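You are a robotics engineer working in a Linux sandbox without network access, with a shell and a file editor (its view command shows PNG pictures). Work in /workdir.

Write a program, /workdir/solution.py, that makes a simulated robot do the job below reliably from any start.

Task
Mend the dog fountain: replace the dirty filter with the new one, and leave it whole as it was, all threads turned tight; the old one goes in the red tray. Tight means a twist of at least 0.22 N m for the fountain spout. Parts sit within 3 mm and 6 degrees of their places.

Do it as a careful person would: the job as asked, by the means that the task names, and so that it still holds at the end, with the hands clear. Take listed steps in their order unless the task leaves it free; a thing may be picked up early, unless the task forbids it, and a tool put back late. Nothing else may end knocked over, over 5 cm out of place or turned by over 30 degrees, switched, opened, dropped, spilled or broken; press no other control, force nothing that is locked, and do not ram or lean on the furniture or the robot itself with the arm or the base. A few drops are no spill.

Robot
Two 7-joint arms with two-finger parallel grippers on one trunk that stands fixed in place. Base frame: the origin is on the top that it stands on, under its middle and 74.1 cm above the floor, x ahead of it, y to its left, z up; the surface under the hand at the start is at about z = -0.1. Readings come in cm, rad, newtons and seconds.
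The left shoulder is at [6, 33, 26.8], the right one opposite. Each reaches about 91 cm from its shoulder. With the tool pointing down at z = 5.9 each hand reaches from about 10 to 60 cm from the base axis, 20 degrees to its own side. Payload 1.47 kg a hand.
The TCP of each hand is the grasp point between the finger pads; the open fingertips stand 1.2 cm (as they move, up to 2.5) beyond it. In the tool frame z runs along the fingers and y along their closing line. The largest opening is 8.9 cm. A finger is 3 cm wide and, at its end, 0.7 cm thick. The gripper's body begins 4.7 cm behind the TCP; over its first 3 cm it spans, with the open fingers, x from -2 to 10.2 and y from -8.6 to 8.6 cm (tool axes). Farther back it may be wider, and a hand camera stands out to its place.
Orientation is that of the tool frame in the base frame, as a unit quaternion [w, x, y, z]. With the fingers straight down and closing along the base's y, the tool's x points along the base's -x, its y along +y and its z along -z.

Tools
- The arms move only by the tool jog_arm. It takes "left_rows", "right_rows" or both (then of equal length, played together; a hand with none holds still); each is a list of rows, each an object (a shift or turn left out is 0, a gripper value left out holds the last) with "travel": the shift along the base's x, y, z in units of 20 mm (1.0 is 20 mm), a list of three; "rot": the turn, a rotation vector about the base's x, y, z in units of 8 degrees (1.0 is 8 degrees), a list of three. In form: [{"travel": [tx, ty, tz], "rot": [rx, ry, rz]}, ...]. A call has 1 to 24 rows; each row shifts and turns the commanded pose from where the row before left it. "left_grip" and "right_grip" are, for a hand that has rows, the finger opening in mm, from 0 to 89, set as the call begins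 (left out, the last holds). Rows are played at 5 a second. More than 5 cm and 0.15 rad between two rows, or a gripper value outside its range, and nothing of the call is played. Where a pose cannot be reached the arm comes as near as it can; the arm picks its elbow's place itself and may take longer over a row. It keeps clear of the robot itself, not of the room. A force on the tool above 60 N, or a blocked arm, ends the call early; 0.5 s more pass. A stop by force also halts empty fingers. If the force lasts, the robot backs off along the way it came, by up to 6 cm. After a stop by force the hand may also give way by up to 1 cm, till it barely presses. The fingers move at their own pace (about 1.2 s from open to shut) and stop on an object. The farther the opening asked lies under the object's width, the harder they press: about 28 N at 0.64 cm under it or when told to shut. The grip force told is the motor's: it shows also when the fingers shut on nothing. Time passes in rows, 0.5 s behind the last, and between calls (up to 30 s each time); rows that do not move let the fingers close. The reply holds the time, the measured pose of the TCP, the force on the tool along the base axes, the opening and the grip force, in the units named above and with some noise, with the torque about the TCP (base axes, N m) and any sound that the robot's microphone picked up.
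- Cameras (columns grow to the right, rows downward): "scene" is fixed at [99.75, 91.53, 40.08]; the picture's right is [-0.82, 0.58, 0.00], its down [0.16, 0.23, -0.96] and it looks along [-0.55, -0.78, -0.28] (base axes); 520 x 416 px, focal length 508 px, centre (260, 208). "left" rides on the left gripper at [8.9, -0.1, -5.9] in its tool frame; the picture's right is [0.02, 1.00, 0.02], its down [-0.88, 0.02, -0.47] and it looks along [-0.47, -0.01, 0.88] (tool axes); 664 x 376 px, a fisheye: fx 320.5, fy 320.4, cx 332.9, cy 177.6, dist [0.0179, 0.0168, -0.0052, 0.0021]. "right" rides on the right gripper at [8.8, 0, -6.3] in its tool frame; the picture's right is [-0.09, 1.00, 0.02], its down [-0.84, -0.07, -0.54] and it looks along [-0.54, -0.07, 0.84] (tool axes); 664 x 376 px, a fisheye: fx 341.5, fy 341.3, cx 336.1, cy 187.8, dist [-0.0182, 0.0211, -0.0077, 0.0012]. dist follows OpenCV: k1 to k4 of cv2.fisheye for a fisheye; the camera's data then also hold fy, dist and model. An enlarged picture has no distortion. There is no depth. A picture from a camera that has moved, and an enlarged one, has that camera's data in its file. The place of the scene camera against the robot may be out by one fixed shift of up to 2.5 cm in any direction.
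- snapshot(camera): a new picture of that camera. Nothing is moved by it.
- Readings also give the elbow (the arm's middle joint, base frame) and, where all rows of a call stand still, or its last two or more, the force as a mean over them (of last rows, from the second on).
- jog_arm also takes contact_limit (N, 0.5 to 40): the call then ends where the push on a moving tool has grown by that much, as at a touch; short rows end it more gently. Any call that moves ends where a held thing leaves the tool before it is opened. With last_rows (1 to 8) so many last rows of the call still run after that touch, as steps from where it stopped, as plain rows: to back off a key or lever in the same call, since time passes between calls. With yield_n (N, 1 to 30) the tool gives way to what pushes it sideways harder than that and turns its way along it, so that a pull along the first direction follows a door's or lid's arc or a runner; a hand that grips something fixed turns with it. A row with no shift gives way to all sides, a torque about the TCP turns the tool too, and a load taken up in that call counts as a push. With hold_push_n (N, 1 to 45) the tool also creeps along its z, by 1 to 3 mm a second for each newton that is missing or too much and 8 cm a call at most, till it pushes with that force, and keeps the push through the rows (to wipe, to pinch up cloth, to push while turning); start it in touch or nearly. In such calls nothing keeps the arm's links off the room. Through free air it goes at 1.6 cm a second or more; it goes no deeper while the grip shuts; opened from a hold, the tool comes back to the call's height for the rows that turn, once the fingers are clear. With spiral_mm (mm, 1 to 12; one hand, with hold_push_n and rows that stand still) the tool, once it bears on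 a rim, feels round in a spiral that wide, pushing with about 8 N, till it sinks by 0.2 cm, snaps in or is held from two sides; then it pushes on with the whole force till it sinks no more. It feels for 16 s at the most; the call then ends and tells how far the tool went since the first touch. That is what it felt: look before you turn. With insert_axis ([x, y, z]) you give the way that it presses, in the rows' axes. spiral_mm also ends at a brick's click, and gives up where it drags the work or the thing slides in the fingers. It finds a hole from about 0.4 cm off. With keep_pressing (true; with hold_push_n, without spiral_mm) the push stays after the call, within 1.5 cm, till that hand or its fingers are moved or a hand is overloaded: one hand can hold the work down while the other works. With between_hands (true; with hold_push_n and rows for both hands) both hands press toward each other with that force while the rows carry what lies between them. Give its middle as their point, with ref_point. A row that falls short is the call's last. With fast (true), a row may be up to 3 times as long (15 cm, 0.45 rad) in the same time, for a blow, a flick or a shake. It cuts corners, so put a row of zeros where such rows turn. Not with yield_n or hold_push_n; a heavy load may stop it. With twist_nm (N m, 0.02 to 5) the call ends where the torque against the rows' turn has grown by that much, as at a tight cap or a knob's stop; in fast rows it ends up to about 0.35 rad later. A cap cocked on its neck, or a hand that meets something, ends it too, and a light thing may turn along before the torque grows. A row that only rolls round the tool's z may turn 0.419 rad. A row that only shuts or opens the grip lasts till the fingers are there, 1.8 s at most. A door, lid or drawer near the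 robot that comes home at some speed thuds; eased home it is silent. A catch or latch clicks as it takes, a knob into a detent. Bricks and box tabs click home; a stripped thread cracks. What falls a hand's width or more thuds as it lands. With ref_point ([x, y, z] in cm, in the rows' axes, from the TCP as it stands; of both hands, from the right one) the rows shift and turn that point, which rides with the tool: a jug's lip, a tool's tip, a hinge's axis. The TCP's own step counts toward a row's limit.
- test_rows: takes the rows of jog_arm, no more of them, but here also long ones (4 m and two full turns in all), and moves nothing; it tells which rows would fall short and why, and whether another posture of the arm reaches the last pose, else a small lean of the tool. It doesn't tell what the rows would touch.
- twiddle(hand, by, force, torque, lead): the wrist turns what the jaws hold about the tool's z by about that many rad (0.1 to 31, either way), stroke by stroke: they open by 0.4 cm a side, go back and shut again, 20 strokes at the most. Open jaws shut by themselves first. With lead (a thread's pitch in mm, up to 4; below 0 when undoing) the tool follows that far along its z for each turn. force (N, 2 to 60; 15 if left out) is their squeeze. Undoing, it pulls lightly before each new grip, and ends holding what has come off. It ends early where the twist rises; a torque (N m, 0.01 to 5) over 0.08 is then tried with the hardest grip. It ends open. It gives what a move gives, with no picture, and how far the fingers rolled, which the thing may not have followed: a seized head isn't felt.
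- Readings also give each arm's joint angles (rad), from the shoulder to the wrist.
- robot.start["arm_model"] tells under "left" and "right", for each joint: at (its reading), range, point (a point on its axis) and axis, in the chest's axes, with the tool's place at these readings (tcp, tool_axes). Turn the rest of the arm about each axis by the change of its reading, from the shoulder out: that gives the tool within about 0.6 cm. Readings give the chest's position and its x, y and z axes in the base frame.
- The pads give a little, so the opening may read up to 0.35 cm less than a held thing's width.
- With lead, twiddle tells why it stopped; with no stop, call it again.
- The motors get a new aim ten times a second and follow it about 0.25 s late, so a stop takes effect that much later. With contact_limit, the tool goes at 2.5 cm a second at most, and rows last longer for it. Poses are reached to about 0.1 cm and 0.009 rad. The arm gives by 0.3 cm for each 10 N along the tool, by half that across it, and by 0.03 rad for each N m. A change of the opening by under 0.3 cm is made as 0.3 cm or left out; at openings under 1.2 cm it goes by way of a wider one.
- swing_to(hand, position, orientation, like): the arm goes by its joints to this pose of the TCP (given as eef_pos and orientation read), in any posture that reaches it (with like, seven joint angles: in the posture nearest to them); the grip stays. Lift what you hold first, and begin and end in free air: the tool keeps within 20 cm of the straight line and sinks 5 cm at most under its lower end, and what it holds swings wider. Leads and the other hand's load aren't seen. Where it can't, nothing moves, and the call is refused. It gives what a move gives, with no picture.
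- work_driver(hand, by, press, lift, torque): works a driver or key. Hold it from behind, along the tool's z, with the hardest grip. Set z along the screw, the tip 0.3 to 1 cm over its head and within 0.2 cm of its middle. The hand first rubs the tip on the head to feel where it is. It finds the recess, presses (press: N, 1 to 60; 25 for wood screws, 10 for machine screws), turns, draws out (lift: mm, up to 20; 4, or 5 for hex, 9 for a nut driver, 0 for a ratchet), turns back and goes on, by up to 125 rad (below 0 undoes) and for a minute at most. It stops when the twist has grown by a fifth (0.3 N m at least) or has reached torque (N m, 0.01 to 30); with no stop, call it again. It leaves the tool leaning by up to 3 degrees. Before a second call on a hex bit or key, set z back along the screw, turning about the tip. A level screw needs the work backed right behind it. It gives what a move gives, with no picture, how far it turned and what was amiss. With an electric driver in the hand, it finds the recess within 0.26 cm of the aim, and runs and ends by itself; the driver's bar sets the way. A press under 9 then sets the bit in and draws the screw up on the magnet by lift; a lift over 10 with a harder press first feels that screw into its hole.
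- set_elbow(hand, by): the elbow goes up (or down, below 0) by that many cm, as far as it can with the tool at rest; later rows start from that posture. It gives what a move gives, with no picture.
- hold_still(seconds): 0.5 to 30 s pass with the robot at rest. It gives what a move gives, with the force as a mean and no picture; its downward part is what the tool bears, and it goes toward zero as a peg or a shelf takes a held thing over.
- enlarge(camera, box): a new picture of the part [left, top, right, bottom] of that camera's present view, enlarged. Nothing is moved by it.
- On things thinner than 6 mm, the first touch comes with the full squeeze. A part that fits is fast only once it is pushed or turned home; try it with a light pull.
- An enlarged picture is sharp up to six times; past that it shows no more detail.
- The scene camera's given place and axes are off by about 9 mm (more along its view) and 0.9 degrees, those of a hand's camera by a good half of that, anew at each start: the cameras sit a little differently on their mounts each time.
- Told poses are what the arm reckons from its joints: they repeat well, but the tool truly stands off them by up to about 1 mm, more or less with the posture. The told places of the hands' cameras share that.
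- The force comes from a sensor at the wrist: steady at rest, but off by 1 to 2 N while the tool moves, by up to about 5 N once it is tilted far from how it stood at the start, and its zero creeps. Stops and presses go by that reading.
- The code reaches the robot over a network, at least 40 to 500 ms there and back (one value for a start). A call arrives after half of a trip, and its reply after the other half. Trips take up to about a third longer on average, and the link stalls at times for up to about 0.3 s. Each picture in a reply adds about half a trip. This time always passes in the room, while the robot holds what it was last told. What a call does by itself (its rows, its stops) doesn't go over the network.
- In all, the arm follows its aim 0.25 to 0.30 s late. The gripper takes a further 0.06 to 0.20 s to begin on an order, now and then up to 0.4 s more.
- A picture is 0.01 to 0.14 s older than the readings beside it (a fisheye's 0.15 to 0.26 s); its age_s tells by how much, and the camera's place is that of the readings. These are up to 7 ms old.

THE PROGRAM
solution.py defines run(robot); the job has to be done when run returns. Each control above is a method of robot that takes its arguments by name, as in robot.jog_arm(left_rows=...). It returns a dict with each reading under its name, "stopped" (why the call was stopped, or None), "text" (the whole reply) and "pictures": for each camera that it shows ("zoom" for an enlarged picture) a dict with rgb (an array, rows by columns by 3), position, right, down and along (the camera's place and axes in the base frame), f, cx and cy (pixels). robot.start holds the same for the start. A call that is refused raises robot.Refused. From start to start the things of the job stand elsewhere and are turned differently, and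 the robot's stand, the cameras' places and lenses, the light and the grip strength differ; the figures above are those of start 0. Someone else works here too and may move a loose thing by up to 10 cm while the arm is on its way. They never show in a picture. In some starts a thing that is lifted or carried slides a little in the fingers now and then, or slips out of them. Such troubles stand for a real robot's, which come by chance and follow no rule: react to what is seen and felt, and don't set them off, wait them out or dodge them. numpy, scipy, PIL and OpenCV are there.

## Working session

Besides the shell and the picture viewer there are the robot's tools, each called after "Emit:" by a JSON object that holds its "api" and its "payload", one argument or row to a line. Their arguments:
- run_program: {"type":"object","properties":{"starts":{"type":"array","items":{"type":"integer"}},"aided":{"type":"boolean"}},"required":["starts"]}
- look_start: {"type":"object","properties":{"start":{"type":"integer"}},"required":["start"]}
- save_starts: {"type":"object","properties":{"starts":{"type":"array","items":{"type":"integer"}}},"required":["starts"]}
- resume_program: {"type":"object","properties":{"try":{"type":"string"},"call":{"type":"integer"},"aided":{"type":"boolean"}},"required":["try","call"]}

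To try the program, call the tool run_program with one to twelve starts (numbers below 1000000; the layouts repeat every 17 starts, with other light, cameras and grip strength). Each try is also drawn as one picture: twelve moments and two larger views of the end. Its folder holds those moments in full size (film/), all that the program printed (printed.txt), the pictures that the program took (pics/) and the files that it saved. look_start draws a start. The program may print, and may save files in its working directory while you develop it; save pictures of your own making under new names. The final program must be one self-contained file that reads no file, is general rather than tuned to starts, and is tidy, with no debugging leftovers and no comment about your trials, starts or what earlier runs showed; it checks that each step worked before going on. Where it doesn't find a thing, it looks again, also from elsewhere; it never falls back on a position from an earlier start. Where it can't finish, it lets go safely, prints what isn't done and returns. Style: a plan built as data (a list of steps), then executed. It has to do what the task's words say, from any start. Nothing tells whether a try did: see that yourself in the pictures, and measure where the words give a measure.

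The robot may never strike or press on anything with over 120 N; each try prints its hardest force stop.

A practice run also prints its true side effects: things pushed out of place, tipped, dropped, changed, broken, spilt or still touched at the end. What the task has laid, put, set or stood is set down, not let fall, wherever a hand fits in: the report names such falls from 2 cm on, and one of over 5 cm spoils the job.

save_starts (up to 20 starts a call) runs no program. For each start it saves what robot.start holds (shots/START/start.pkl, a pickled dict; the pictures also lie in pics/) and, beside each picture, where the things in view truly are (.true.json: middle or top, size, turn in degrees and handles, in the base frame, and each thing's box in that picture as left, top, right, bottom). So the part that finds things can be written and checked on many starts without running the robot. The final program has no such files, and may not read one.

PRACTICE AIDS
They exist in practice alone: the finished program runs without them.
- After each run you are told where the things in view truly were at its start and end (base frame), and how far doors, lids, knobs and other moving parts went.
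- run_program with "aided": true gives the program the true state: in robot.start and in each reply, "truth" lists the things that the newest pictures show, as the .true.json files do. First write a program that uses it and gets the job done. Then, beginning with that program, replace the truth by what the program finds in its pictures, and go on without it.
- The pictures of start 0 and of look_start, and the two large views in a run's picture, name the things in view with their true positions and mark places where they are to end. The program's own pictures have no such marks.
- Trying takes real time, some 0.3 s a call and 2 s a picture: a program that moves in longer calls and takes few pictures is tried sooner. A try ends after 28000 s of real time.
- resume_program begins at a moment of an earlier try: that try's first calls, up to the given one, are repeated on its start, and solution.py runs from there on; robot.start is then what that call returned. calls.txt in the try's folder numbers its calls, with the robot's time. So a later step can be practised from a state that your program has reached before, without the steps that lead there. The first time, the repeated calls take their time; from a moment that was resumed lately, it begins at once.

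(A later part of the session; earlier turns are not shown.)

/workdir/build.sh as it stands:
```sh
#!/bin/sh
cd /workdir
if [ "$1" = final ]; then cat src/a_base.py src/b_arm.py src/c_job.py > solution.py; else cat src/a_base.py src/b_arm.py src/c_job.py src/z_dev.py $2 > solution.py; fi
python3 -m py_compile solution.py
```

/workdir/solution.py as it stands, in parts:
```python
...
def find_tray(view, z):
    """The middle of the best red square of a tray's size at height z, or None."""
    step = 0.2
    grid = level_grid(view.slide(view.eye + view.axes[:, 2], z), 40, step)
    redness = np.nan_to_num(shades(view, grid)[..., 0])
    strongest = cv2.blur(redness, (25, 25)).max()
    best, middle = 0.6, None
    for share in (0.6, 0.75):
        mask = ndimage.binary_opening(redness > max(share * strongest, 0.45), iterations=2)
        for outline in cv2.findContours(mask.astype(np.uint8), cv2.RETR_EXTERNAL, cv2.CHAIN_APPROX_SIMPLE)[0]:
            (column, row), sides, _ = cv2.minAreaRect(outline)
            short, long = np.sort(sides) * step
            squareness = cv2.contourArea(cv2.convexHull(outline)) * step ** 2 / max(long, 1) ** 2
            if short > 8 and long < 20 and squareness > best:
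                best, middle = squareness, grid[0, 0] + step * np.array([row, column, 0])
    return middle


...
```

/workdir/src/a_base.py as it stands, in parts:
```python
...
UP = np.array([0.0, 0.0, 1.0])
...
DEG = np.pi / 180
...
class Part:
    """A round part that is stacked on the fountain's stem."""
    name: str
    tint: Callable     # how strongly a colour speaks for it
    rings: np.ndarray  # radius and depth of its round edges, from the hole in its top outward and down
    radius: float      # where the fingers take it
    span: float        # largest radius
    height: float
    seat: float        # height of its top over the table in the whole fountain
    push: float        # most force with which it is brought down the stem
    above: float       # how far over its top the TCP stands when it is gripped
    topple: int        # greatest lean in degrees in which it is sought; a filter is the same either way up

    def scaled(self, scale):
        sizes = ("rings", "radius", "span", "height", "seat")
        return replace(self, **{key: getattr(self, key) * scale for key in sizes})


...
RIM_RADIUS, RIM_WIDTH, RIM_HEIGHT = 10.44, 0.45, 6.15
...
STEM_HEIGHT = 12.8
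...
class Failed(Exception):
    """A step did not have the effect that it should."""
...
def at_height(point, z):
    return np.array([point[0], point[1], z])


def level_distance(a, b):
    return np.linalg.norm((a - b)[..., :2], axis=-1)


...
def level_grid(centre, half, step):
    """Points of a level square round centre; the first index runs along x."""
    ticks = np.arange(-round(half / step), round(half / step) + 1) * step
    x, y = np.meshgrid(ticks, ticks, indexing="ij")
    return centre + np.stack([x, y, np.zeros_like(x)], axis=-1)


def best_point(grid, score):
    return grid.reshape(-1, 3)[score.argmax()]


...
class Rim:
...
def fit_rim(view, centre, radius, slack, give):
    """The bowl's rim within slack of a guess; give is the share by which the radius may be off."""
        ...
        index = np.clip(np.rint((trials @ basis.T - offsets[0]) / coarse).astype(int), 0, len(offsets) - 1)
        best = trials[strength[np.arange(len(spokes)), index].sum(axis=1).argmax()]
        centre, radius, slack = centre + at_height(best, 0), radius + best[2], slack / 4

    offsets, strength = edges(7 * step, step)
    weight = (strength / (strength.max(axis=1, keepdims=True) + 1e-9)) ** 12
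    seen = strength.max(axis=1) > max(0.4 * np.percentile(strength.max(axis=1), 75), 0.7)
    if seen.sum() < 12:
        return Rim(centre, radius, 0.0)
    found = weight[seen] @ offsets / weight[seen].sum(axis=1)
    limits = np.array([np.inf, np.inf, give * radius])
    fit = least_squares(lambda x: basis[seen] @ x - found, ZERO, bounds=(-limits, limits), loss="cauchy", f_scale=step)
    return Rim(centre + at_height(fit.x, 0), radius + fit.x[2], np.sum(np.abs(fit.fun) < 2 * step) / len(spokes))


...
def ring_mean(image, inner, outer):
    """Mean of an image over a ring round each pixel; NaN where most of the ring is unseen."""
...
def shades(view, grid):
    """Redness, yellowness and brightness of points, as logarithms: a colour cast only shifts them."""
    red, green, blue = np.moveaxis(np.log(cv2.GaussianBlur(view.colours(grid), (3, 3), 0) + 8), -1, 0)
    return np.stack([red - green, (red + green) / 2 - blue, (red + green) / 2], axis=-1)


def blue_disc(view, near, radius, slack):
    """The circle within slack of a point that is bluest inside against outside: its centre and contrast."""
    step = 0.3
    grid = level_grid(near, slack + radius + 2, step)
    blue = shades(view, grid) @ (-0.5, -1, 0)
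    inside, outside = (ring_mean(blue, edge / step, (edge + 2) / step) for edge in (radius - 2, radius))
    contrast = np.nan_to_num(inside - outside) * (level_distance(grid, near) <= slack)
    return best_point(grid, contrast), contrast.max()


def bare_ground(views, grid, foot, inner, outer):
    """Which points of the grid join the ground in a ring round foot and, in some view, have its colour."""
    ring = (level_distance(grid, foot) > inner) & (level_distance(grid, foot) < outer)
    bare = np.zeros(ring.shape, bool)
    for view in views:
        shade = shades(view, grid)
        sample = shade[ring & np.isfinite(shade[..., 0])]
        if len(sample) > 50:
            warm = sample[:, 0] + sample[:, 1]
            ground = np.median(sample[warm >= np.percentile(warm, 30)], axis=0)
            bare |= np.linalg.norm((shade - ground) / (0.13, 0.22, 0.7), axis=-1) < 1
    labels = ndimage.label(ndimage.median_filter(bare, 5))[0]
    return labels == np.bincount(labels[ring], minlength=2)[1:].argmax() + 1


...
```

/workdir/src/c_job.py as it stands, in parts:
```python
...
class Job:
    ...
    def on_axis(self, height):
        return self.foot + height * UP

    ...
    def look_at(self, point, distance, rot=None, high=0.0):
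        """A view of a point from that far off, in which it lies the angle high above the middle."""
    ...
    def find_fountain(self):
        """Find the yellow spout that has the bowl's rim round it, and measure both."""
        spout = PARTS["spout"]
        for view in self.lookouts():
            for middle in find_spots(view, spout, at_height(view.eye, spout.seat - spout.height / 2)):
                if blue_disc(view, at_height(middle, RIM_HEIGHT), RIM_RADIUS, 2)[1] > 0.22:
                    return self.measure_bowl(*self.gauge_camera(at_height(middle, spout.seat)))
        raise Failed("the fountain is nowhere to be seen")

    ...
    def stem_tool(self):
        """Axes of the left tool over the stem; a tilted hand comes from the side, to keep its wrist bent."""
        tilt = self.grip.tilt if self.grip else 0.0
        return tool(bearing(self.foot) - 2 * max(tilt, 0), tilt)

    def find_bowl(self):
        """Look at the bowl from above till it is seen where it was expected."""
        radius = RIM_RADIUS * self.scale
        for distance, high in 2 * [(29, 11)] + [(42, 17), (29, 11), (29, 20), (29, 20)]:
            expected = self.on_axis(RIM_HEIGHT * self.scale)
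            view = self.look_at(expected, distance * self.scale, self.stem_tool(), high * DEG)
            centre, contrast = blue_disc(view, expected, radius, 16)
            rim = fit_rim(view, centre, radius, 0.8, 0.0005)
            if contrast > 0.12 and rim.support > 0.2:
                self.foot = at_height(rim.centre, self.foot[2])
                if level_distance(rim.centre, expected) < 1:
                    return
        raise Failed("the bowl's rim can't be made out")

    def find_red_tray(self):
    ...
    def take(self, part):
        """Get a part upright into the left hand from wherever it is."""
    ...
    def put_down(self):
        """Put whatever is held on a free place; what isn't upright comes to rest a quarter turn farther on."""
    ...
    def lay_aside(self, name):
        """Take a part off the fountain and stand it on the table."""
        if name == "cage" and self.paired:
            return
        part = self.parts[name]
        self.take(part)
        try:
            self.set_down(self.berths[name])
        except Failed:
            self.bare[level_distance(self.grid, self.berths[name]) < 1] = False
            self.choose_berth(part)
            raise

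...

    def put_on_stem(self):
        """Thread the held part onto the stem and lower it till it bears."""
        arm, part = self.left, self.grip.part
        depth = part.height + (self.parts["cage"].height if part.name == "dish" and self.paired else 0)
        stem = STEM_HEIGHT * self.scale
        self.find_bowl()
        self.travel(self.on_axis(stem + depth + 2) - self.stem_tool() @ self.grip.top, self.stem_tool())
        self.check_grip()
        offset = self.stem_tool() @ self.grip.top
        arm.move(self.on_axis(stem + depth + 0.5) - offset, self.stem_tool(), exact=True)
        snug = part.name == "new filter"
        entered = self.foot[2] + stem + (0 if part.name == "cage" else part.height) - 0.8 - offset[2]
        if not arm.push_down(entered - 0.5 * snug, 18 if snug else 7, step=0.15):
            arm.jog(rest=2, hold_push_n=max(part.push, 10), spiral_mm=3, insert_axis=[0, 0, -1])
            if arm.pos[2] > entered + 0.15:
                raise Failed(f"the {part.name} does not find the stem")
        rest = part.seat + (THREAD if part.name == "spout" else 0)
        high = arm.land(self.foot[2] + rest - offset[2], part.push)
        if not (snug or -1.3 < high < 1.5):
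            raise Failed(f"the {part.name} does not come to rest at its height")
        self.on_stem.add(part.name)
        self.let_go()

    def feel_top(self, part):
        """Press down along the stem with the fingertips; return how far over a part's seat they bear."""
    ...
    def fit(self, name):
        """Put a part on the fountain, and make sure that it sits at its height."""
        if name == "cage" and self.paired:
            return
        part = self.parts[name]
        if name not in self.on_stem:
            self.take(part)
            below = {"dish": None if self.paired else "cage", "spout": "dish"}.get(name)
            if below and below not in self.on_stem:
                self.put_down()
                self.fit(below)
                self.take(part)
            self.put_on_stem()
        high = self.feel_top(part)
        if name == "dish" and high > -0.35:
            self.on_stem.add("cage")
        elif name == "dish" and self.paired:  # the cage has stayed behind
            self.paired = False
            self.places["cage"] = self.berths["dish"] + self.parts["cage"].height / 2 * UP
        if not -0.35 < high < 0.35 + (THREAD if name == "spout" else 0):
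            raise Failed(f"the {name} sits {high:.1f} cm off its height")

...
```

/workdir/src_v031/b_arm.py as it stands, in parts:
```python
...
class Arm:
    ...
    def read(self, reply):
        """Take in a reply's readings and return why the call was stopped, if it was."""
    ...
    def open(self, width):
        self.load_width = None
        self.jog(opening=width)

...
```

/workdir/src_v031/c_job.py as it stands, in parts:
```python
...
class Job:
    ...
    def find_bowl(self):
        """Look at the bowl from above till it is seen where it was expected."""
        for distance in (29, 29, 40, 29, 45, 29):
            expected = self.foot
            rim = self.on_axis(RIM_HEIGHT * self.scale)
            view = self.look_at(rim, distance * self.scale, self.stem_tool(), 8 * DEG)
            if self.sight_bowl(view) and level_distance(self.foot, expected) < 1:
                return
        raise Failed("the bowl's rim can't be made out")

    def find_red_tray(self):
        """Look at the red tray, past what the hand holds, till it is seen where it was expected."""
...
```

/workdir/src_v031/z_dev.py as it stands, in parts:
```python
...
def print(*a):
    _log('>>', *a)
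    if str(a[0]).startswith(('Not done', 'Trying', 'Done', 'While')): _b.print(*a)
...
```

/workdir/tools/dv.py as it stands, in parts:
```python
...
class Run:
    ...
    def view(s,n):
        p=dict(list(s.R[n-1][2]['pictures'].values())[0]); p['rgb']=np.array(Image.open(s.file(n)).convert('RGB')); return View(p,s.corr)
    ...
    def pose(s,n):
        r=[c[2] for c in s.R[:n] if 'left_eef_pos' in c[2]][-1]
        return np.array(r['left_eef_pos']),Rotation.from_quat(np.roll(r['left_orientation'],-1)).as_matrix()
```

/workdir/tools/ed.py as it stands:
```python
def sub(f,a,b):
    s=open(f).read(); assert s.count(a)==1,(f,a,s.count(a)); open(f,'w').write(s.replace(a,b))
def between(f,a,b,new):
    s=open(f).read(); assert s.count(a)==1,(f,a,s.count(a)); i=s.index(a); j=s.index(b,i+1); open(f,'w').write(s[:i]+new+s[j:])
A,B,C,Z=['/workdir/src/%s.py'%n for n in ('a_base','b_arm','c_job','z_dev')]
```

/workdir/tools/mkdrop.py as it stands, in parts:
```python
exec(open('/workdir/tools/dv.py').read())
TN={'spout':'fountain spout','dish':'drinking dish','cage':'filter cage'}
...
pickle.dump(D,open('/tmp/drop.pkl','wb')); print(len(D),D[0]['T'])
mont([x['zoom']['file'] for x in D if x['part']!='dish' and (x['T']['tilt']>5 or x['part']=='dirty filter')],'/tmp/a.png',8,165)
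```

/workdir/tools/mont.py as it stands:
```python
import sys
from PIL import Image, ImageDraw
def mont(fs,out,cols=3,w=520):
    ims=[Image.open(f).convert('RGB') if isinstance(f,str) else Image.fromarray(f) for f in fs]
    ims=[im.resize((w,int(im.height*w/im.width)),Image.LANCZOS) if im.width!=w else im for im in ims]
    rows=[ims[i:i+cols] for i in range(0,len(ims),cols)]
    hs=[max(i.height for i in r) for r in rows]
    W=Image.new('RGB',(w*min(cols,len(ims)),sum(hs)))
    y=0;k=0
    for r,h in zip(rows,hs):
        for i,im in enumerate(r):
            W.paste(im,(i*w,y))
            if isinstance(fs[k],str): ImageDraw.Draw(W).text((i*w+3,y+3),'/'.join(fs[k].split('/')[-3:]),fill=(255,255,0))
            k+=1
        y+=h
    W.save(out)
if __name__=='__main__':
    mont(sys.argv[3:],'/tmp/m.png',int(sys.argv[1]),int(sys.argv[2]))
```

Emit:
{"api": "run_program", "payload": {
  "starts": [55,57,61,63,67,60,65,66],
  "aided": true
}}

```text
start 55: the program ran to its end; ended at 1303 s after 601 calls; force stops 0; side effects: none; picture: runs/035_start55/film.png
truly, at the start (base frame, cm): fountain bowl middle [49.5, 21.1, 5.8], turned 172.0 degrees; new filter middle [83.9, 10.2, 1.3], turned 125.0 degrees; filter cage middle [49.5, 21.1, 5.5], turned 172.0 degrees; drinking dish middle [49.5, 21.1, 9.1], turned 172.0 degrees; fountain spout middle [49.5, 21.1, 12.1], turned 43.0 degrees; dirty filter middle [49.5, 21.1, 5.2], turned 172.0 degrees; fountain scrap top [27.9, 15.0, -0.5], turned -151.0 degrees; dog fountain leaflet middle [49.1, -9.4, 12.3], turned 173.0 degrees; yellow t-shirt middle [53.2, -32.0, 2.2], its own corners (two of the hem, then the upper outer ends) [[53.9, -24.1, -0.8], [53.7, -31.4, -0.8], [42.7, -35.4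, -0.8], [61.6, -27.7, -0.8]], the middle of its top edge [49.7, -39.9, -0.4], 20% lying open; red tray middle [27.9, 15.0, 0.9], turned -151.0 degrees
truly, at the end (base frame, cm): fountain bowl middle [51.1, 19.0, 5.8], turned 173.0 degrees; new filter middle [51.2, 19.0, 5.2], turned -129.0 degrees; filter cage middle [51.2, 19.0, 5.5], turned 171.0 degrees; drinking dish middle [51.2, 19.0, 9.1], turned 121.0 degrees; fountain spout middle [51.1, 19.0, 12.0], turned 90.0 degrees; dirty filter middle [27.8, 15.3, 1.4], turned 76.0 degrees; fountain scrap top [27.9, 15.0, -0.5], turned -151.0 degrees; red tray middle [27.9, 15.0, 0.9], turned -151.0 degrees; yellow t-shirt middle [53.2, -32.0, 2.2], its own corners (two of the hem, then the upper outer ends) [[53.9, -24.1, -0.8], [53.7, -31.4, -0.8], [42.7, -35.4, -0.8], [61.6, -27.7, -0.8]], the middle of its top edge [49.7, -39.9, -0.4], 20% lying open; dog fountain leaflet middle [49.1, -9.4, 12.3], turned 173.0 degrees
OFF steady_bowl [3.  1.8]
Trying to put the dirty filter in the red tray: the right fingers stopped at 0.0 cm, not at 0.9
STACKED True
OFF put_on_stem [-1.9  1.7]
Trying to fit the new filter: the new filter sits -1.7 cm off its height
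OFF feel_top [-4.3  4.1]
Trying to fit the dish: the dish sits -1.6 cm off its height
Trying to fit the dish: the left fingers stopped at 1.11 cm, not at 2.9
Done: the new filter is in, the spout is tight and the old filter is in the red tray.

start 57: the program ran to its end; ended at 1235 s after 576 calls; force stops 0; side effects: none; picture: runs/035_start57/film.png
truly, at the start (base frame, cm): fountain bowl middle [49.9, 18.2, 6.8], turned 130.0 degrees; new filter middle [86.8, 1.9, 2.2], turned 102.0 degrees; filter cage middle [49.9, 18.2, 6.4], turned 130.0 degrees; drinking dish middle [49.9, 18.2, 10.1], turned 130.0 degrees; fountain spout middle [49.9, 18.2, 13.0], turned 130.0 degrees; dirty filter middle [49.9, 18.2, 6.1], turned 130.0 degrees; fountain scrap top [14.1, 11.0, 0.4], turned 172.0 degrees; dog fountain leaflet middle [52.0, -12.7, 13.2], turned 177.0 degrees; red tray middle [14.1, 11.0, 1.8], turned 172.0 degrees
truly, at the end (base frame, cm): fountain bowl middle [51.0, 16.8, 6.8], turned 126.0 degrees; new filter middle [51.1, 16.8, 6.1], turned -117.0 degrees; filter cage middle [51.1, 16.8, 6.4], turned 125.0 degrees; drinking dish middle [51.1, 16.8, 10.0], turned 101.0 degrees; fountain spout middle [51.0, 16.8, 13.0], turned 106.0 degrees; dirty filter middle [14.1, 10.8, 2.3], turned -7.0 degrees; fountain scrap top [14.1, 11.0, 0.4], turned 172.0 degrees; dog fountain leaflet middle [52.0, -12.7, 13.2], turned 177.0 degrees
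STACKED True
OFF put_on_stem [-0.7  6.1]
Trying to fit the new filter: the new filter sits -1.6 cm off its height
OFF feel_top [-6.4 -2.6]
Trying to fit the dish: the dish sits -1.6 cm off its height
OFF put_on_stem [-1.1  6.1]
Trying to fit the spout: the spout does not come to rest at its height
Done: the new filter is in, the spout is tight and the old filter is in the red tray.

start 61: the program ran to its end; ended at 697 s after 376 calls; force stops 0; side effects: none; picture: runs/035_start61/film.png
truly, at the start (base frame, cm): fountain bowl middle [50.3, 13.3, 5.7], turned -164.0 degrees; new filter middle [80.5, -1.1, 1.8], turned 138.0 degrees; filter cage middle [50.3, 13.3, 5.5], turned -164.0 degrees; drinking dish middle [50.3, 13.3, 8.6], turned -164.0 degrees; fountain spout middle [50.3, 13.3, 11.4], turned 85.0 degrees; dirty filter middle [50.3, 13.3, 5.2], turned -164.0 degrees; fountain scrap top [17.5, 13.0, 0.1], turned 172.0 degrees; dog fountain leaflet middle [44.4, -12.3, 13.0], turned 168.0 degrees; red tray middle [17.5, 13.0, 1.4], turned 172.0 degrees; yellow t-shirt middle [46.5, -37.1, 2.9], its own corners (two of the hem, then the upper outer ends) [[47.6, -29.3, -0.1], [47.0, -36.5, -0.1], [35.9, -40.0, -0.2], [55.1, -33.3, -0.2]], the middle of its top edge [42.6, -44.9, 0.2], 20% lying open
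truly, at the end (base frame, cm): fountain bowl middle [51.5, 12.7, 5.7], turned -170.0 degrees; new filter middle [51.5, 12.7, 5.2], turned 87.0 degrees; filter cage middle [51.5, 12.8, 5.5], turned -168.0 degrees; drinking dish middle [51.5, 12.8, 8.6], turned -168.0 degrees; fountain spout middle [51.5, 12.7, 11.2], turned 93.0 degrees; dirty filter middle [17.7, 13.0, 1.8], turned 132.0 degrees; yellow t-shirt middle [46.5, -37.1, 2.9], its own corners (two of the hem, then the upper outer ends) [[47.6, -29.3, -0.1], [47.0, -36.5, -0.1], [35.9, -40.0, -0.2], [55.1, -33.3, -0.2]], the middle of its top edge [42.6, -44.9, 0.2], 20% lying open; dog fountain leaflet middle [44.4, -12.3, 13.0], turned 168.0 degrees
OFF lift_off [6.9 0.6]
Trying to take the dish off: the left fingers stopped at 0.0 cm, not at 2.6
OFF steady_bowl [ 4.7 -5.9]
Trying to screw the spout tight: the right fingers stopped at 0.0 cm, not at 0.9
Done: the new filter is in, the spout is tight and the old filter is in the red tray.

start 63: the program ran to its end; ended at 955 s after 503 calls; force stops 0; side effects: none; picture: runs/035_start63/film.png
truly, at the start (base frame, cm): fountain bowl middle [54.5, 16.4, 6.4], turned 168.0 degrees; new filter middle [88.5, 5.5, 1.9], turned 30.0 degrees; filter cage middle [54.5, 16.4, 6.1], turned 168.0 degrees; drinking dish middle [54.5, 16.4, 9.7], turned 168.0 degrees; fountain spout middle [54.5, 16.4, 12.8], turned 108.0 degrees; dirty filter middle [54.5, 16.4, 5.8], turned 168.0 degrees; fountain scrap top [20.3, 7.5, 0.0], turned 162.0 degrees; dog fountain leaflet middle [55.5, -8.5, 12.9], turned 176.0 degrees; red tray middle [20.3, 7.5, 1.3], turned 162.0 degrees
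truly, at the end (base frame, cm): fountain bowl middle [54.6, 16.0, 6.4], turned 168.0 degrees; new filter middle [54.6, 16.0, 5.8], turned -56.0 degrees; filter cage middle [54.6, 15.9, 6.1], turned 167.0 degrees; drinking dish middle [54.6, 16.1, 9.7], turned 157.0 degrees; fountain spout middle [54.6, 16.0, 12.6], turned 63.0 degrees; dirty filter middle [20.4, 7.6, 1.9], turned 103.0 degrees; fountain scrap top [20.3, 7.5, 0.0], turned 162.0 degrees; dog fountain leaflet middle [55.5, -8.5, 12.9], turned 176.0 degrees
OFF steady_bowl [-6.5  0.2]
STACKED True
OFF feel_top [-4.5 -1.3]
Trying to fit the dish: the dish sits -1.6 cm off its height
Done: the new filter is in, the spout is tight and the old filter is in the red tray.

start 67: the program ran to its end; ended at 1131 s after 553 calls; force stops 0; side effects: none; picture: runs/035_start67/film.png
truly, at the start (base frame, cm): fountain bowl middle [52.1, 27.0, 6.3], turned 152.0 degrees; new filter middle [83.6, 12.6, 2.1], turned 77.0 degrees; filter cage middle [52.1, 27.0, 6.0], turned 152.0 degrees; drinking dish middle [52.1, 27.0, 9.4], turned 152.0 degrees; fountain spout middle [52.1, 27.0, 12.3], turned 31.0 degrees; dirty filter middle [52.1, 27.0, 5.7], turned 152.0 degrees; fountain scrap top [16.3, 15.4, 0.3], turned -166.0 degrees; dog fountain leaflet middle [52.0, -2.9, 13.1], turned -179.0 degrees; red tray middle [16.3, 15.4, 1.7], turned -166.0 degrees
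truly, at the end (base frame, cm): fountain bowl middle [51.8, 27.3, 6.3], turned 153.0 degrees; new filter middle [51.8, 27.3, 5.7], turned 44.0 degrees; filter cage middle [51.8, 27.4, 6.0], turned 91.0 degrees; drinking dish middle [51.8, 27.4, 9.4], turned 141.0 degrees; fountain spout middle [51.8, 27.3, 12.2], turned 92.0 degrees; dirty filter middle [16.2, 15.7, 2.1], turned 33.0 degrees; fountain scrap top [16.3, 15.4, 0.3], turned -166.0 degrees; dog fountain leaflet middle [52.0, -2.9, 13.1], turned -179.0 degrees
STACKED True
OFF feel_top [-5.2 -4.1]
Trying to fit the new filter: the new filter sits -1.6 cm off its height
Trying to fit the dish: the dish sits -0.6 cm off its height
OFF feel_top [-7.3 -2. ]
Trying to fit the spout: the spout sits -1.5 cm off its height
OFF feel_top [-3.3  3. ]
Trying to fit the spout: the spout is held fast
Done: the new filter is in, the spout is tight and the old filter is in the red tray.

start 60: the program ran to its end; ended at 719 s after 455 calls; force stops 0; side effects: none; picture: runs/035_start60/film.png
truly, at the start (base frame, cm): fountain bowl middle [49.3, 14.8, 6.9], turned 146.0 degrees; new filter middle [85.0, -1.6, 2.3], turned 176.0 degrees; filter cage middle [49.3, 14.8, 6.6], turned 146.0 degrees; drinking dish middle [49.3, 14.8, 10.2], turned 146.0 degrees; fountain spout middle [49.3, 14.8, 13.3], turned -113.0 degrees; dirty filter middle [49.3, 14.8, 6.2], turned 146.0 degrees; fountain scrap top [17.0, 7.6, 0.3], turned 170.0 degrees; dog fountain leaflet middle [49.0, -18.9, 13.2], turned 166.0 degrees; red tray middle [17.0, 7.6, 1.7], turned 170.0 degrees
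truly, at the end (base frame, cm): fountain bowl middle [49.0, 14.8, 6.9], turned 149.0 degrees; new filter middle [49.0, 14.8, 6.2], turned 99.0 degrees; filter cage middle [65.3, 3.9, 2.2], turned 145.0 degrees; drinking dish middle [28.2, 23.9, 1.4], turned 81.0 degrees; fountain spout middle [69.2, 18.0, 1.5], turned 7.0 degrees; dirty filter middle [17.4, 7.4, 2.3], turned 80.0 degrees; dog fountain leaflet middle [49.0, -18.9, 13.2], turned 166.0 degrees; yellow t-shirt middle [51.7, -41.7, 3.1], its own corners (two of the hem, then the upper outer ends) [[52.6, -33.8, 0.1], [52.2, -41.1, 0.1], [41.1, -44.8, 0.1], [60.2, -37.6, 0.1]], the middle of its top edge [48.0, -49.5, 0.5], 20% lying open
Trying to stack: the left fingers stopped at 0.0 cm, not at 3.0
STACKED True
OFF feel_top [ 0.6 -7.2]
Trying to fit the new filter: the new filter sits -1.6 cm off its height
Trying to fit the dish: the bowl's rim can't be made out
Trying to fit the dish: the bowl's rim can't be made out
Trying to fit the dish: the bowl's rim can't be made out
Trying to fit the dish: the bowl's rim can't be made out
Trying to fit the dish: the bowl's rim can't be made out
Trying to fit the dish: the bowl's rim can't be made out
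Trying to fit the dish: the bowl's rim can't be made out
Trying to fit the dish: the bowl's rim can't be made out
Not done: fit the dish; fit the spout; screw the spout tight; push the parts tray back if it was drawn; take the hands away

start 65: the program ran to its end; ended at 772 s after 387 calls; force stops 0; side effects: none; picture: runs/035_start65/film.png
truly, at the start (base frame, cm): fountain bowl middle [42.2, 23.9, 5.0], turned 173.0 degrees; new filter middle [73.8, 26.7, 1.1], turned 76.0 degrees; filter cage middle [42.2, 23.9, 4.8], turned 173.0 degrees; drinking dish middle [42.2, 23.9, 7.9], turned 173.0 degrees; fountain spout middle [42.2, 23.9, 10.6], turned -40.0 degrees; dirty filter middle [42.2, 23.9, 4.5], turned 173.0 degrees; fountain scrap top [10.6, 16.4, -0.6], turned -150.0 degrees; dog fountain leaflet middle [47.7, -1.8, 12.3], turned -171.0 degrees
truly, at the end (base frame, cm): fountain bowl middle [42.2, 23.7, 5.0], turned 175.0 degrees; new filter middle [42.2, 23.7, 4.5], turned -134.0 degrees; filter cage middle [42.3, 23.6, 4.7], turned 174.0 degrees; drinking dish middle [42.3, 23.6, 7.9], turned 174.0 degrees; fountain spout middle [42.2, 23.7, 10.5], turned 62.0 degrees; dirty filter middle [10.5, 16.9, 1.1], turned 42.0 degrees; fountain scrap top [10.6, 16.4, -0.6], turned -150.0 degrees; dog fountain leaflet middle [47.7, -1.8, 12.3], turned -171.0 degrees
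OFF steady_bowl [ 1.9 -4.9]
Trying to unscrew the spout: the right fingers stopped at 0.0 cm, not at 0.9
Trying to fit the spout: the left fingers stopped at 0.0 cm, not at 3.0
OFF put_on_stem [ 5.2 -2.2]
Trying to fit the spout: the spout does not come to rest at its height
Done: the new filter is in, the spout is tight and the old filter is in the red tray.

start 66: the program ran to its end; ended at 714 s after 366 calls; force stops 0; side effects: none; picture: runs/035_start66/film.png
truly, at the start (base frame, cm): fountain bowl middle [49.4, 14.5, 5.3], turned 165.0 degrees; new filter middle [83.4, 7.5, 1.2], turned 147.0 degrees; filter cage middle [49.4, 14.5, 5.0], turned 165.0 degrees; drinking dish middle [49.4, 14.5, 8.3], turned 165.0 degrees; fountain spout middle [49.4, 14.5, 11.0], turned -97.0 degrees; dirty filter middle [49.4, 14.5, 4.7], turned 165.0 degrees; fountain scrap top [17.2, 8.9, -0.5], turned -129.0 degrees; dog fountain leaflet middle [48.8, -13.9, 12.3], turned -178.0 degrees; red tray middle [17.2, 8.9, 0.9], turned -129.0 degrees
truly, at the end (base frame, cm): fountain bowl middle [48.9, 14.1, 5.3], turned 169.0 degrees; new filter middle [48.9, 14.1, 4.7], turned 96.0 degrees; filter cage middle [48.9, 14.1, 5.0], turned 169.0 degrees; drinking dish middle [48.9, 14.1, 8.3], turned 168.0 degrees; fountain spout middle [48.9, 14.1, 10.9], turned 47.0 degrees; dirty filter middle [17.1, 8.9, 1.2], turned 69.0 degrees; fountain scrap top [17.2, 8.9, -0.5], turned -129.0 degrees; dog fountain leaflet middle [48.8, -13.9, 12.3], turned -178.0 degrees
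OFF feel_top [-5.  -5.1]
Trying to fit the new filter: the new filter sits -1.7 cm off its height
OFF put_on_stem [-2.  -3.2]
Trying to fit the spout: the spout does not come to rest at its height
Done: the new filter is in, the spout is tight and the old filter is in the red tray.
```

```bash
cd /workdir && cat > /tmp/v.py <<'E'
exec(open('tools/dv.py').read())
r=Run('035_start60'); pre=r.log[:r.log.index("Trying to fit the dish")]; ns=[int(x) for x in re.findall(r'\n(\d+) snapshot',pre)][-6:]
known=np.array([49.0,14.8,r.foot[2]+RIM_HEIGHT*r.scale]); ims=[]
for n in ns:
    v=r.view(n); b,c=blue_disc(v,known,RIM_RADIUS*r.scale,16); rim=fit_rim(v,b,RIM_RADIUS*r.scale,0.8,0.0005); print(n,r.pose(n)[0],b,round(c,2),rim.support, np.arccos(-v.axes[2,2])/DEG); ims.append(v.picture['rgb'])
Image.fromarray(np.hstack([ims[0],ims[2],ims[4]])).resize((1200,226)).save('/tmp/a.png')
E
python3 /tmp/v.py
```

```text
307 [52.25 13.23 29.81] [49.3  14.8   6.67] 0.08 0.5694444444444444 33.651150047746235
309 [52.22 13.22 29.85] [49.3  14.8   6.67] 0.08 0.5416666666666666 33.18989424823901
311 [52.96 12.55 44.29] [49.3  14.8   6.67] 0.07 0.5555555555555556 33.58710646449827
313 [52.27 13.2  29.83] [49.3  14.8   6.67] 0.08 0.5972222222222222 33.33622032261724
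315 [47.85 14.69 31.35] [49.3  14.8   6.67] 0.12 0.4166666666666667 33.570659888777485
317 [47.86 14.7  31.36] [49.3  14.8   6.67] 0.11 0.4305555555555556 33.38915310737232
```

View /tmp/a.png

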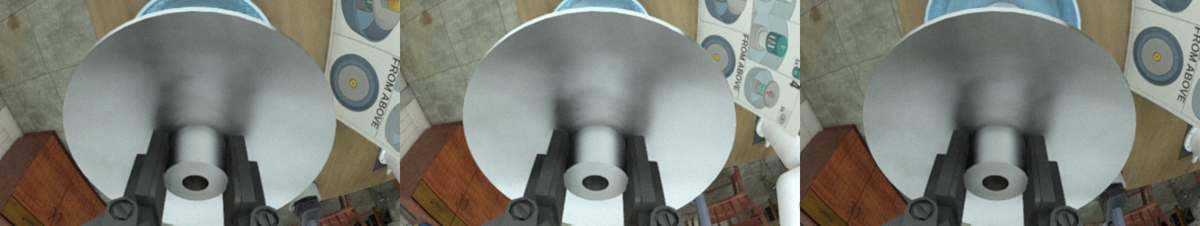

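```bash
cd /workdir && python3 - <<'E'
exec(open('tools/ed.py').read())
between(A,'def blue_disc(','def bare_ground(','''def find_blue_disc(view, near, radius, slack):
    """The centre, within slack of a point, of the circle that is bluest inside against outside; or None."""
    step = 0.3
    grid = level_grid(near, slack + radius + 2, step)
    blue = shades(view, grid) @ (-0.5, -1, 0)
    inside, outside = (ring_mean(blue, edge / step, (edge + 2) / step) for edge in (radius - 2, radius))
    contrast = np.nan_to_num(inside - outside) * (level_distance(grid, near) <= slack)
    return best_point(grid, contrast) if contrast.max() > 0.2 else None


''')
sub(C,"if blue_disc(view, at_height(middle, RIM_HEIGHT), RIM_RADIUS, 2)[1] > 0.22:","if find_blue_disc(view, at_height(middle, RIM_HEIGHT), RIM_RADIUS, 2) is not None:")
between(C,'''        for distance, high in 2 *''','''        raise Failed("the bowl's rim can't''','''        for distance in (29, 29, 40, 29, 45, 29):
            expected = self.on_axis(RIM_HEIGHT * self.scale)
            view = self.look_at(expected, distance * self.scale, self.stem_tool(), 8 * DEG)
            centre = find_blue_disc(view, expected, radius, 16)
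            if centre is not None:
                self.foot = at_height(fit_rim(view, centre, radius, 0.8, 0.0005).centre, self.foot[2])
                if level_distance(self.foot, expected) < 1:
                    return
''')
sub(A,'''    radius: float
    support: float  # share of its round on which an edge lies
''','''    radius: float
''')
sub(A,'''        return Rim(centre, radius, 0.0)
''','''        raise Failed("the bowl's rim can't be made out")
''')
sub(A,', np.sum(np.abs(fit.fun) < 2 * step) / len(spokes))',')')
sub(C,'''raise Failed("the bowl's rim can't be made out")''','''raise Failed("the bowl is not seen near its place")''')
sub(C,'''        stem = STEM_HEIGHT * self.scale
        self.find_bowl()
''','''        stem = STEM_HEIGHT * self.scale
''')
between(C,'''            self.take(part)
            below =''','''        high = self.feel_top(part)
        if name''','''            self.fetch(part)
            below = {"dish": None if self.paired else "cage", "spout": "dish"}.get(name)
            if below and below not in self.on_stem:
                self.fit(below)
                self.fetch(part)
            self.put_on_stem()
''')
sub(C,'''    def put_on_stem(self):''','''    def fetch(self, part):
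        """Take a part and sight the bowl afresh; beforehand in the case of the dish, which would hide it."""
        if part.name == "dish":
            self.put_down()
            self.find_bowl()
            self.take(part)
        else:
            self.take(part)
            self.find_bowl()

    def put_on_stem(self):''')
E
./build.sh; grep -n "def fit(" -A22 src/c_job.py; grep -n "support" src/*.py | grep -v z_dev; cat > /tmp/v.py <<'E'
exec(open('tools/dv.py').read())
import itertools
res=[]
for d in sorted(glob.glob('runs/035_*')+glob.glob('runs/032_*')):
    r=Run(d[5:]); last=0; cs=[]
    for l in r.log.splitlines():
        m=re.match(r'(\d+) snapshot',l)
        if m: last=int(m[1])
        m=re.match(r'\s*== fit (.*)',l)
        if m or not last: top=m[1] if m else ''
        m=re.match(r'\s+== (put_on_stem|feel_top|steady_bowl|lift_off)',l)
        if m: ctx=m[1]
        m=re.match(r'   foot \[(.*?)\] scale \S+ corr $',l)
        if m and ctx=='put_on_stem' and top!='dish':
            v=r.view(last); near=np.array(m[1].split(),float)+RIM_HEIGHT*r.scale*UP; radius=RIM_RADIUS*r.scale; step=.3
            grid=level_grid(near,radius+3,step); blue=shades(v,grid)@(-.5,-1,0); i,o=(ring_mean(blue,e/step,(e+2)/step) for e in (radius-2,radius)); cs.append(np.nanmax((i-o)*(level_distance(grid,near)<1)))
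    if cs: res.append(min(cs))
print(np.sort(res))
E
python3 /tmp/v.py
```

```text
639:    def fit(self, name):
640-        """Put a part on the fountain, and make sure that it sits at its height."""
641-        if name == "cage" and self.paired:
642-            return
643-        part = self.parts[name]
644-        if name not in self.on_stem:
645-            self.fetch(part)
646-            below = {"dish": None if self.paired else "cage", "spout": "dish"}.get(name)
647-            if below and below not in self.on_stem:
648-                self.fit(below)
649-                self.fetch(part)
650-            self.put_on_stem()
651-        high = self.feel_top(part)
652-        if name == "dish" and high > -0.35:
653-            self.on_stem.add("cage")
654-        elif name == "dish" and self.paired:  # the cage has stayed behind
655-            self.paired = False
656-            self.places["cage"] = self.berths["dish"] + self.parts["cage"].height / 2 * UP
657-        if not -0.35 < high < 0.35 + (THREAD if name == "spout" else 0):
658-            raise Failed(f"the {name} sits {high:.1f} cm off its height")
659-
660-    def tighten(self, name):
661-        """Screw the spout down till it resists a twist well above what counts as tight."""
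[0.17 0.28 0.33 0.45 0.52 0.53 0.55 0.57 0.61 0.64 0.67 0.68 0.74 0.76  nan  nan  nan  nan]/tmp/v.py:16: RuntimeWarning: All-NaN slice encountered
  grid=level_grid(near,radius+3,step); blue=shades(v,grid)@(-.5,-1,0); i,o=(ring_mean(blue,e/step,(e+2)/step) for e in (radius-2,radius)); cs.append(np.nanmax((i-o)*(level_distance(grid,near)<1)))
```

```bash
cd /workdir && sed -i 's/cs.append(np.nanmax((i-o)\*(level_distance(grid,near)<1)))/c=np.nan_to_num((i-o)*(level_distance(grid,near)<1)).max(); c<0.45 and print(d,last,top,round(c,2),v.project(near).round(),v.picture["rgb"].shape,len(r.files),len(r.shots),r.file(last)[-20:])/' /tmp/v.py; python3 /tmp/v.py 2>&1 | tail -20
```

```text
runs/032_start1 205 new filter 0.0 [297. 488.] (376, 664, 3) 110 110 t1/pics/245_left.png
runs/032_start14 199 new filter 0.0 [349. 416.] (376, 664, 3) 136 136 14/pics/239_left.png
runs/032_start40 262 new filter 0.0 [311. 495.] (376, 664, 3) 87 87 40/pics/309_left.png
runs/032_start51 197 new filter 0.0 [310. 412.] (376, 664, 3) 60 60 51/pics/236_left.png
runs/035_start57 441 cage 0.28 [324. 119.] (376, 664, 3) 91 91 57/pics/496_left.png
runs/035_start63 333 cage 0.42 [333. 120.] (376, 664, 3) 75 75 63/pics/381_left.png
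runs/035_start63 371 cage 0.17 [333. 119.] (376, 664, 3) 75 75 63/pics/421_left.png
runs/035_start67 369 cage 0.33 [334. 118.] (376, 664, 3) 90 90 67/pics/420_left.png
[]
```

```bash
cd /workdir && python3 - <<'E'
exec(open('tools/ed.py').read())
sub(A,'for outline in cv2.findContours','for contour in cv2.findContours')
sub(A,'cv2.minAreaRect(outline)','cv2.minAreaRect(contour)')
sub(A,'cv2.convexHull(outline)','cv2.convexHull(contour)')
E
./build.sh final; python3 - <<'E'
import re,ast,builtins,symtable
s=open('/workdir/solution.py').read(); t=ast.parse(s)
names=set()
for n in ast.walk(t):
    if isinstance(n,(ast.FunctionDef,ast.ClassDef)): names.add(n.name)
    if isinstance(n,ast.Name) and isinstance(n.ctx,ast.Store): names.add(n.id)
    if isinstance(n,ast.Attribute) and isinstance(n.ctx,ast.Store): names.add(n.attr)
    if isinstance(n,ast.alias): names.add(n.asname or n.name)
print('once:',[n for n in names if len(re.findall(r'\b%s\b'%n,s))<2])
for f in ast.walk(t):
    if isinstance(f,ast.FunctionDef):
        st={n.id for n in ast.walk(f) if isinstance(n,ast.Name) and isinstance(n.ctx,ast.Store)}|{a.arg for a in f.args.args}
        ld={n.id for n in ast.walk(f) if isinstance(n,ast.Name) and isinstance(n.ctx,ast.Load)}
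        if st-ld-{'_'}: print('unused',f.name,st-ld-{'_'})
g={}; exec(s,g)
def walk(tb):
    for y in tb.get_symbols():
        if y.is_global() and y.get_name() not in g and not hasattr(builtins,y.get_name()): print('undefined',y.get_name())
    for c in tb.get_children(): walk(c)
walk(symtable.symtable(s,'s','exec')); print(max(map(len,s.splitlines())),len(s.splitlines()))
E
rm -rf src_v036; cp -r src src_v036
```

```text
once: []
undefined part
120 1304
```

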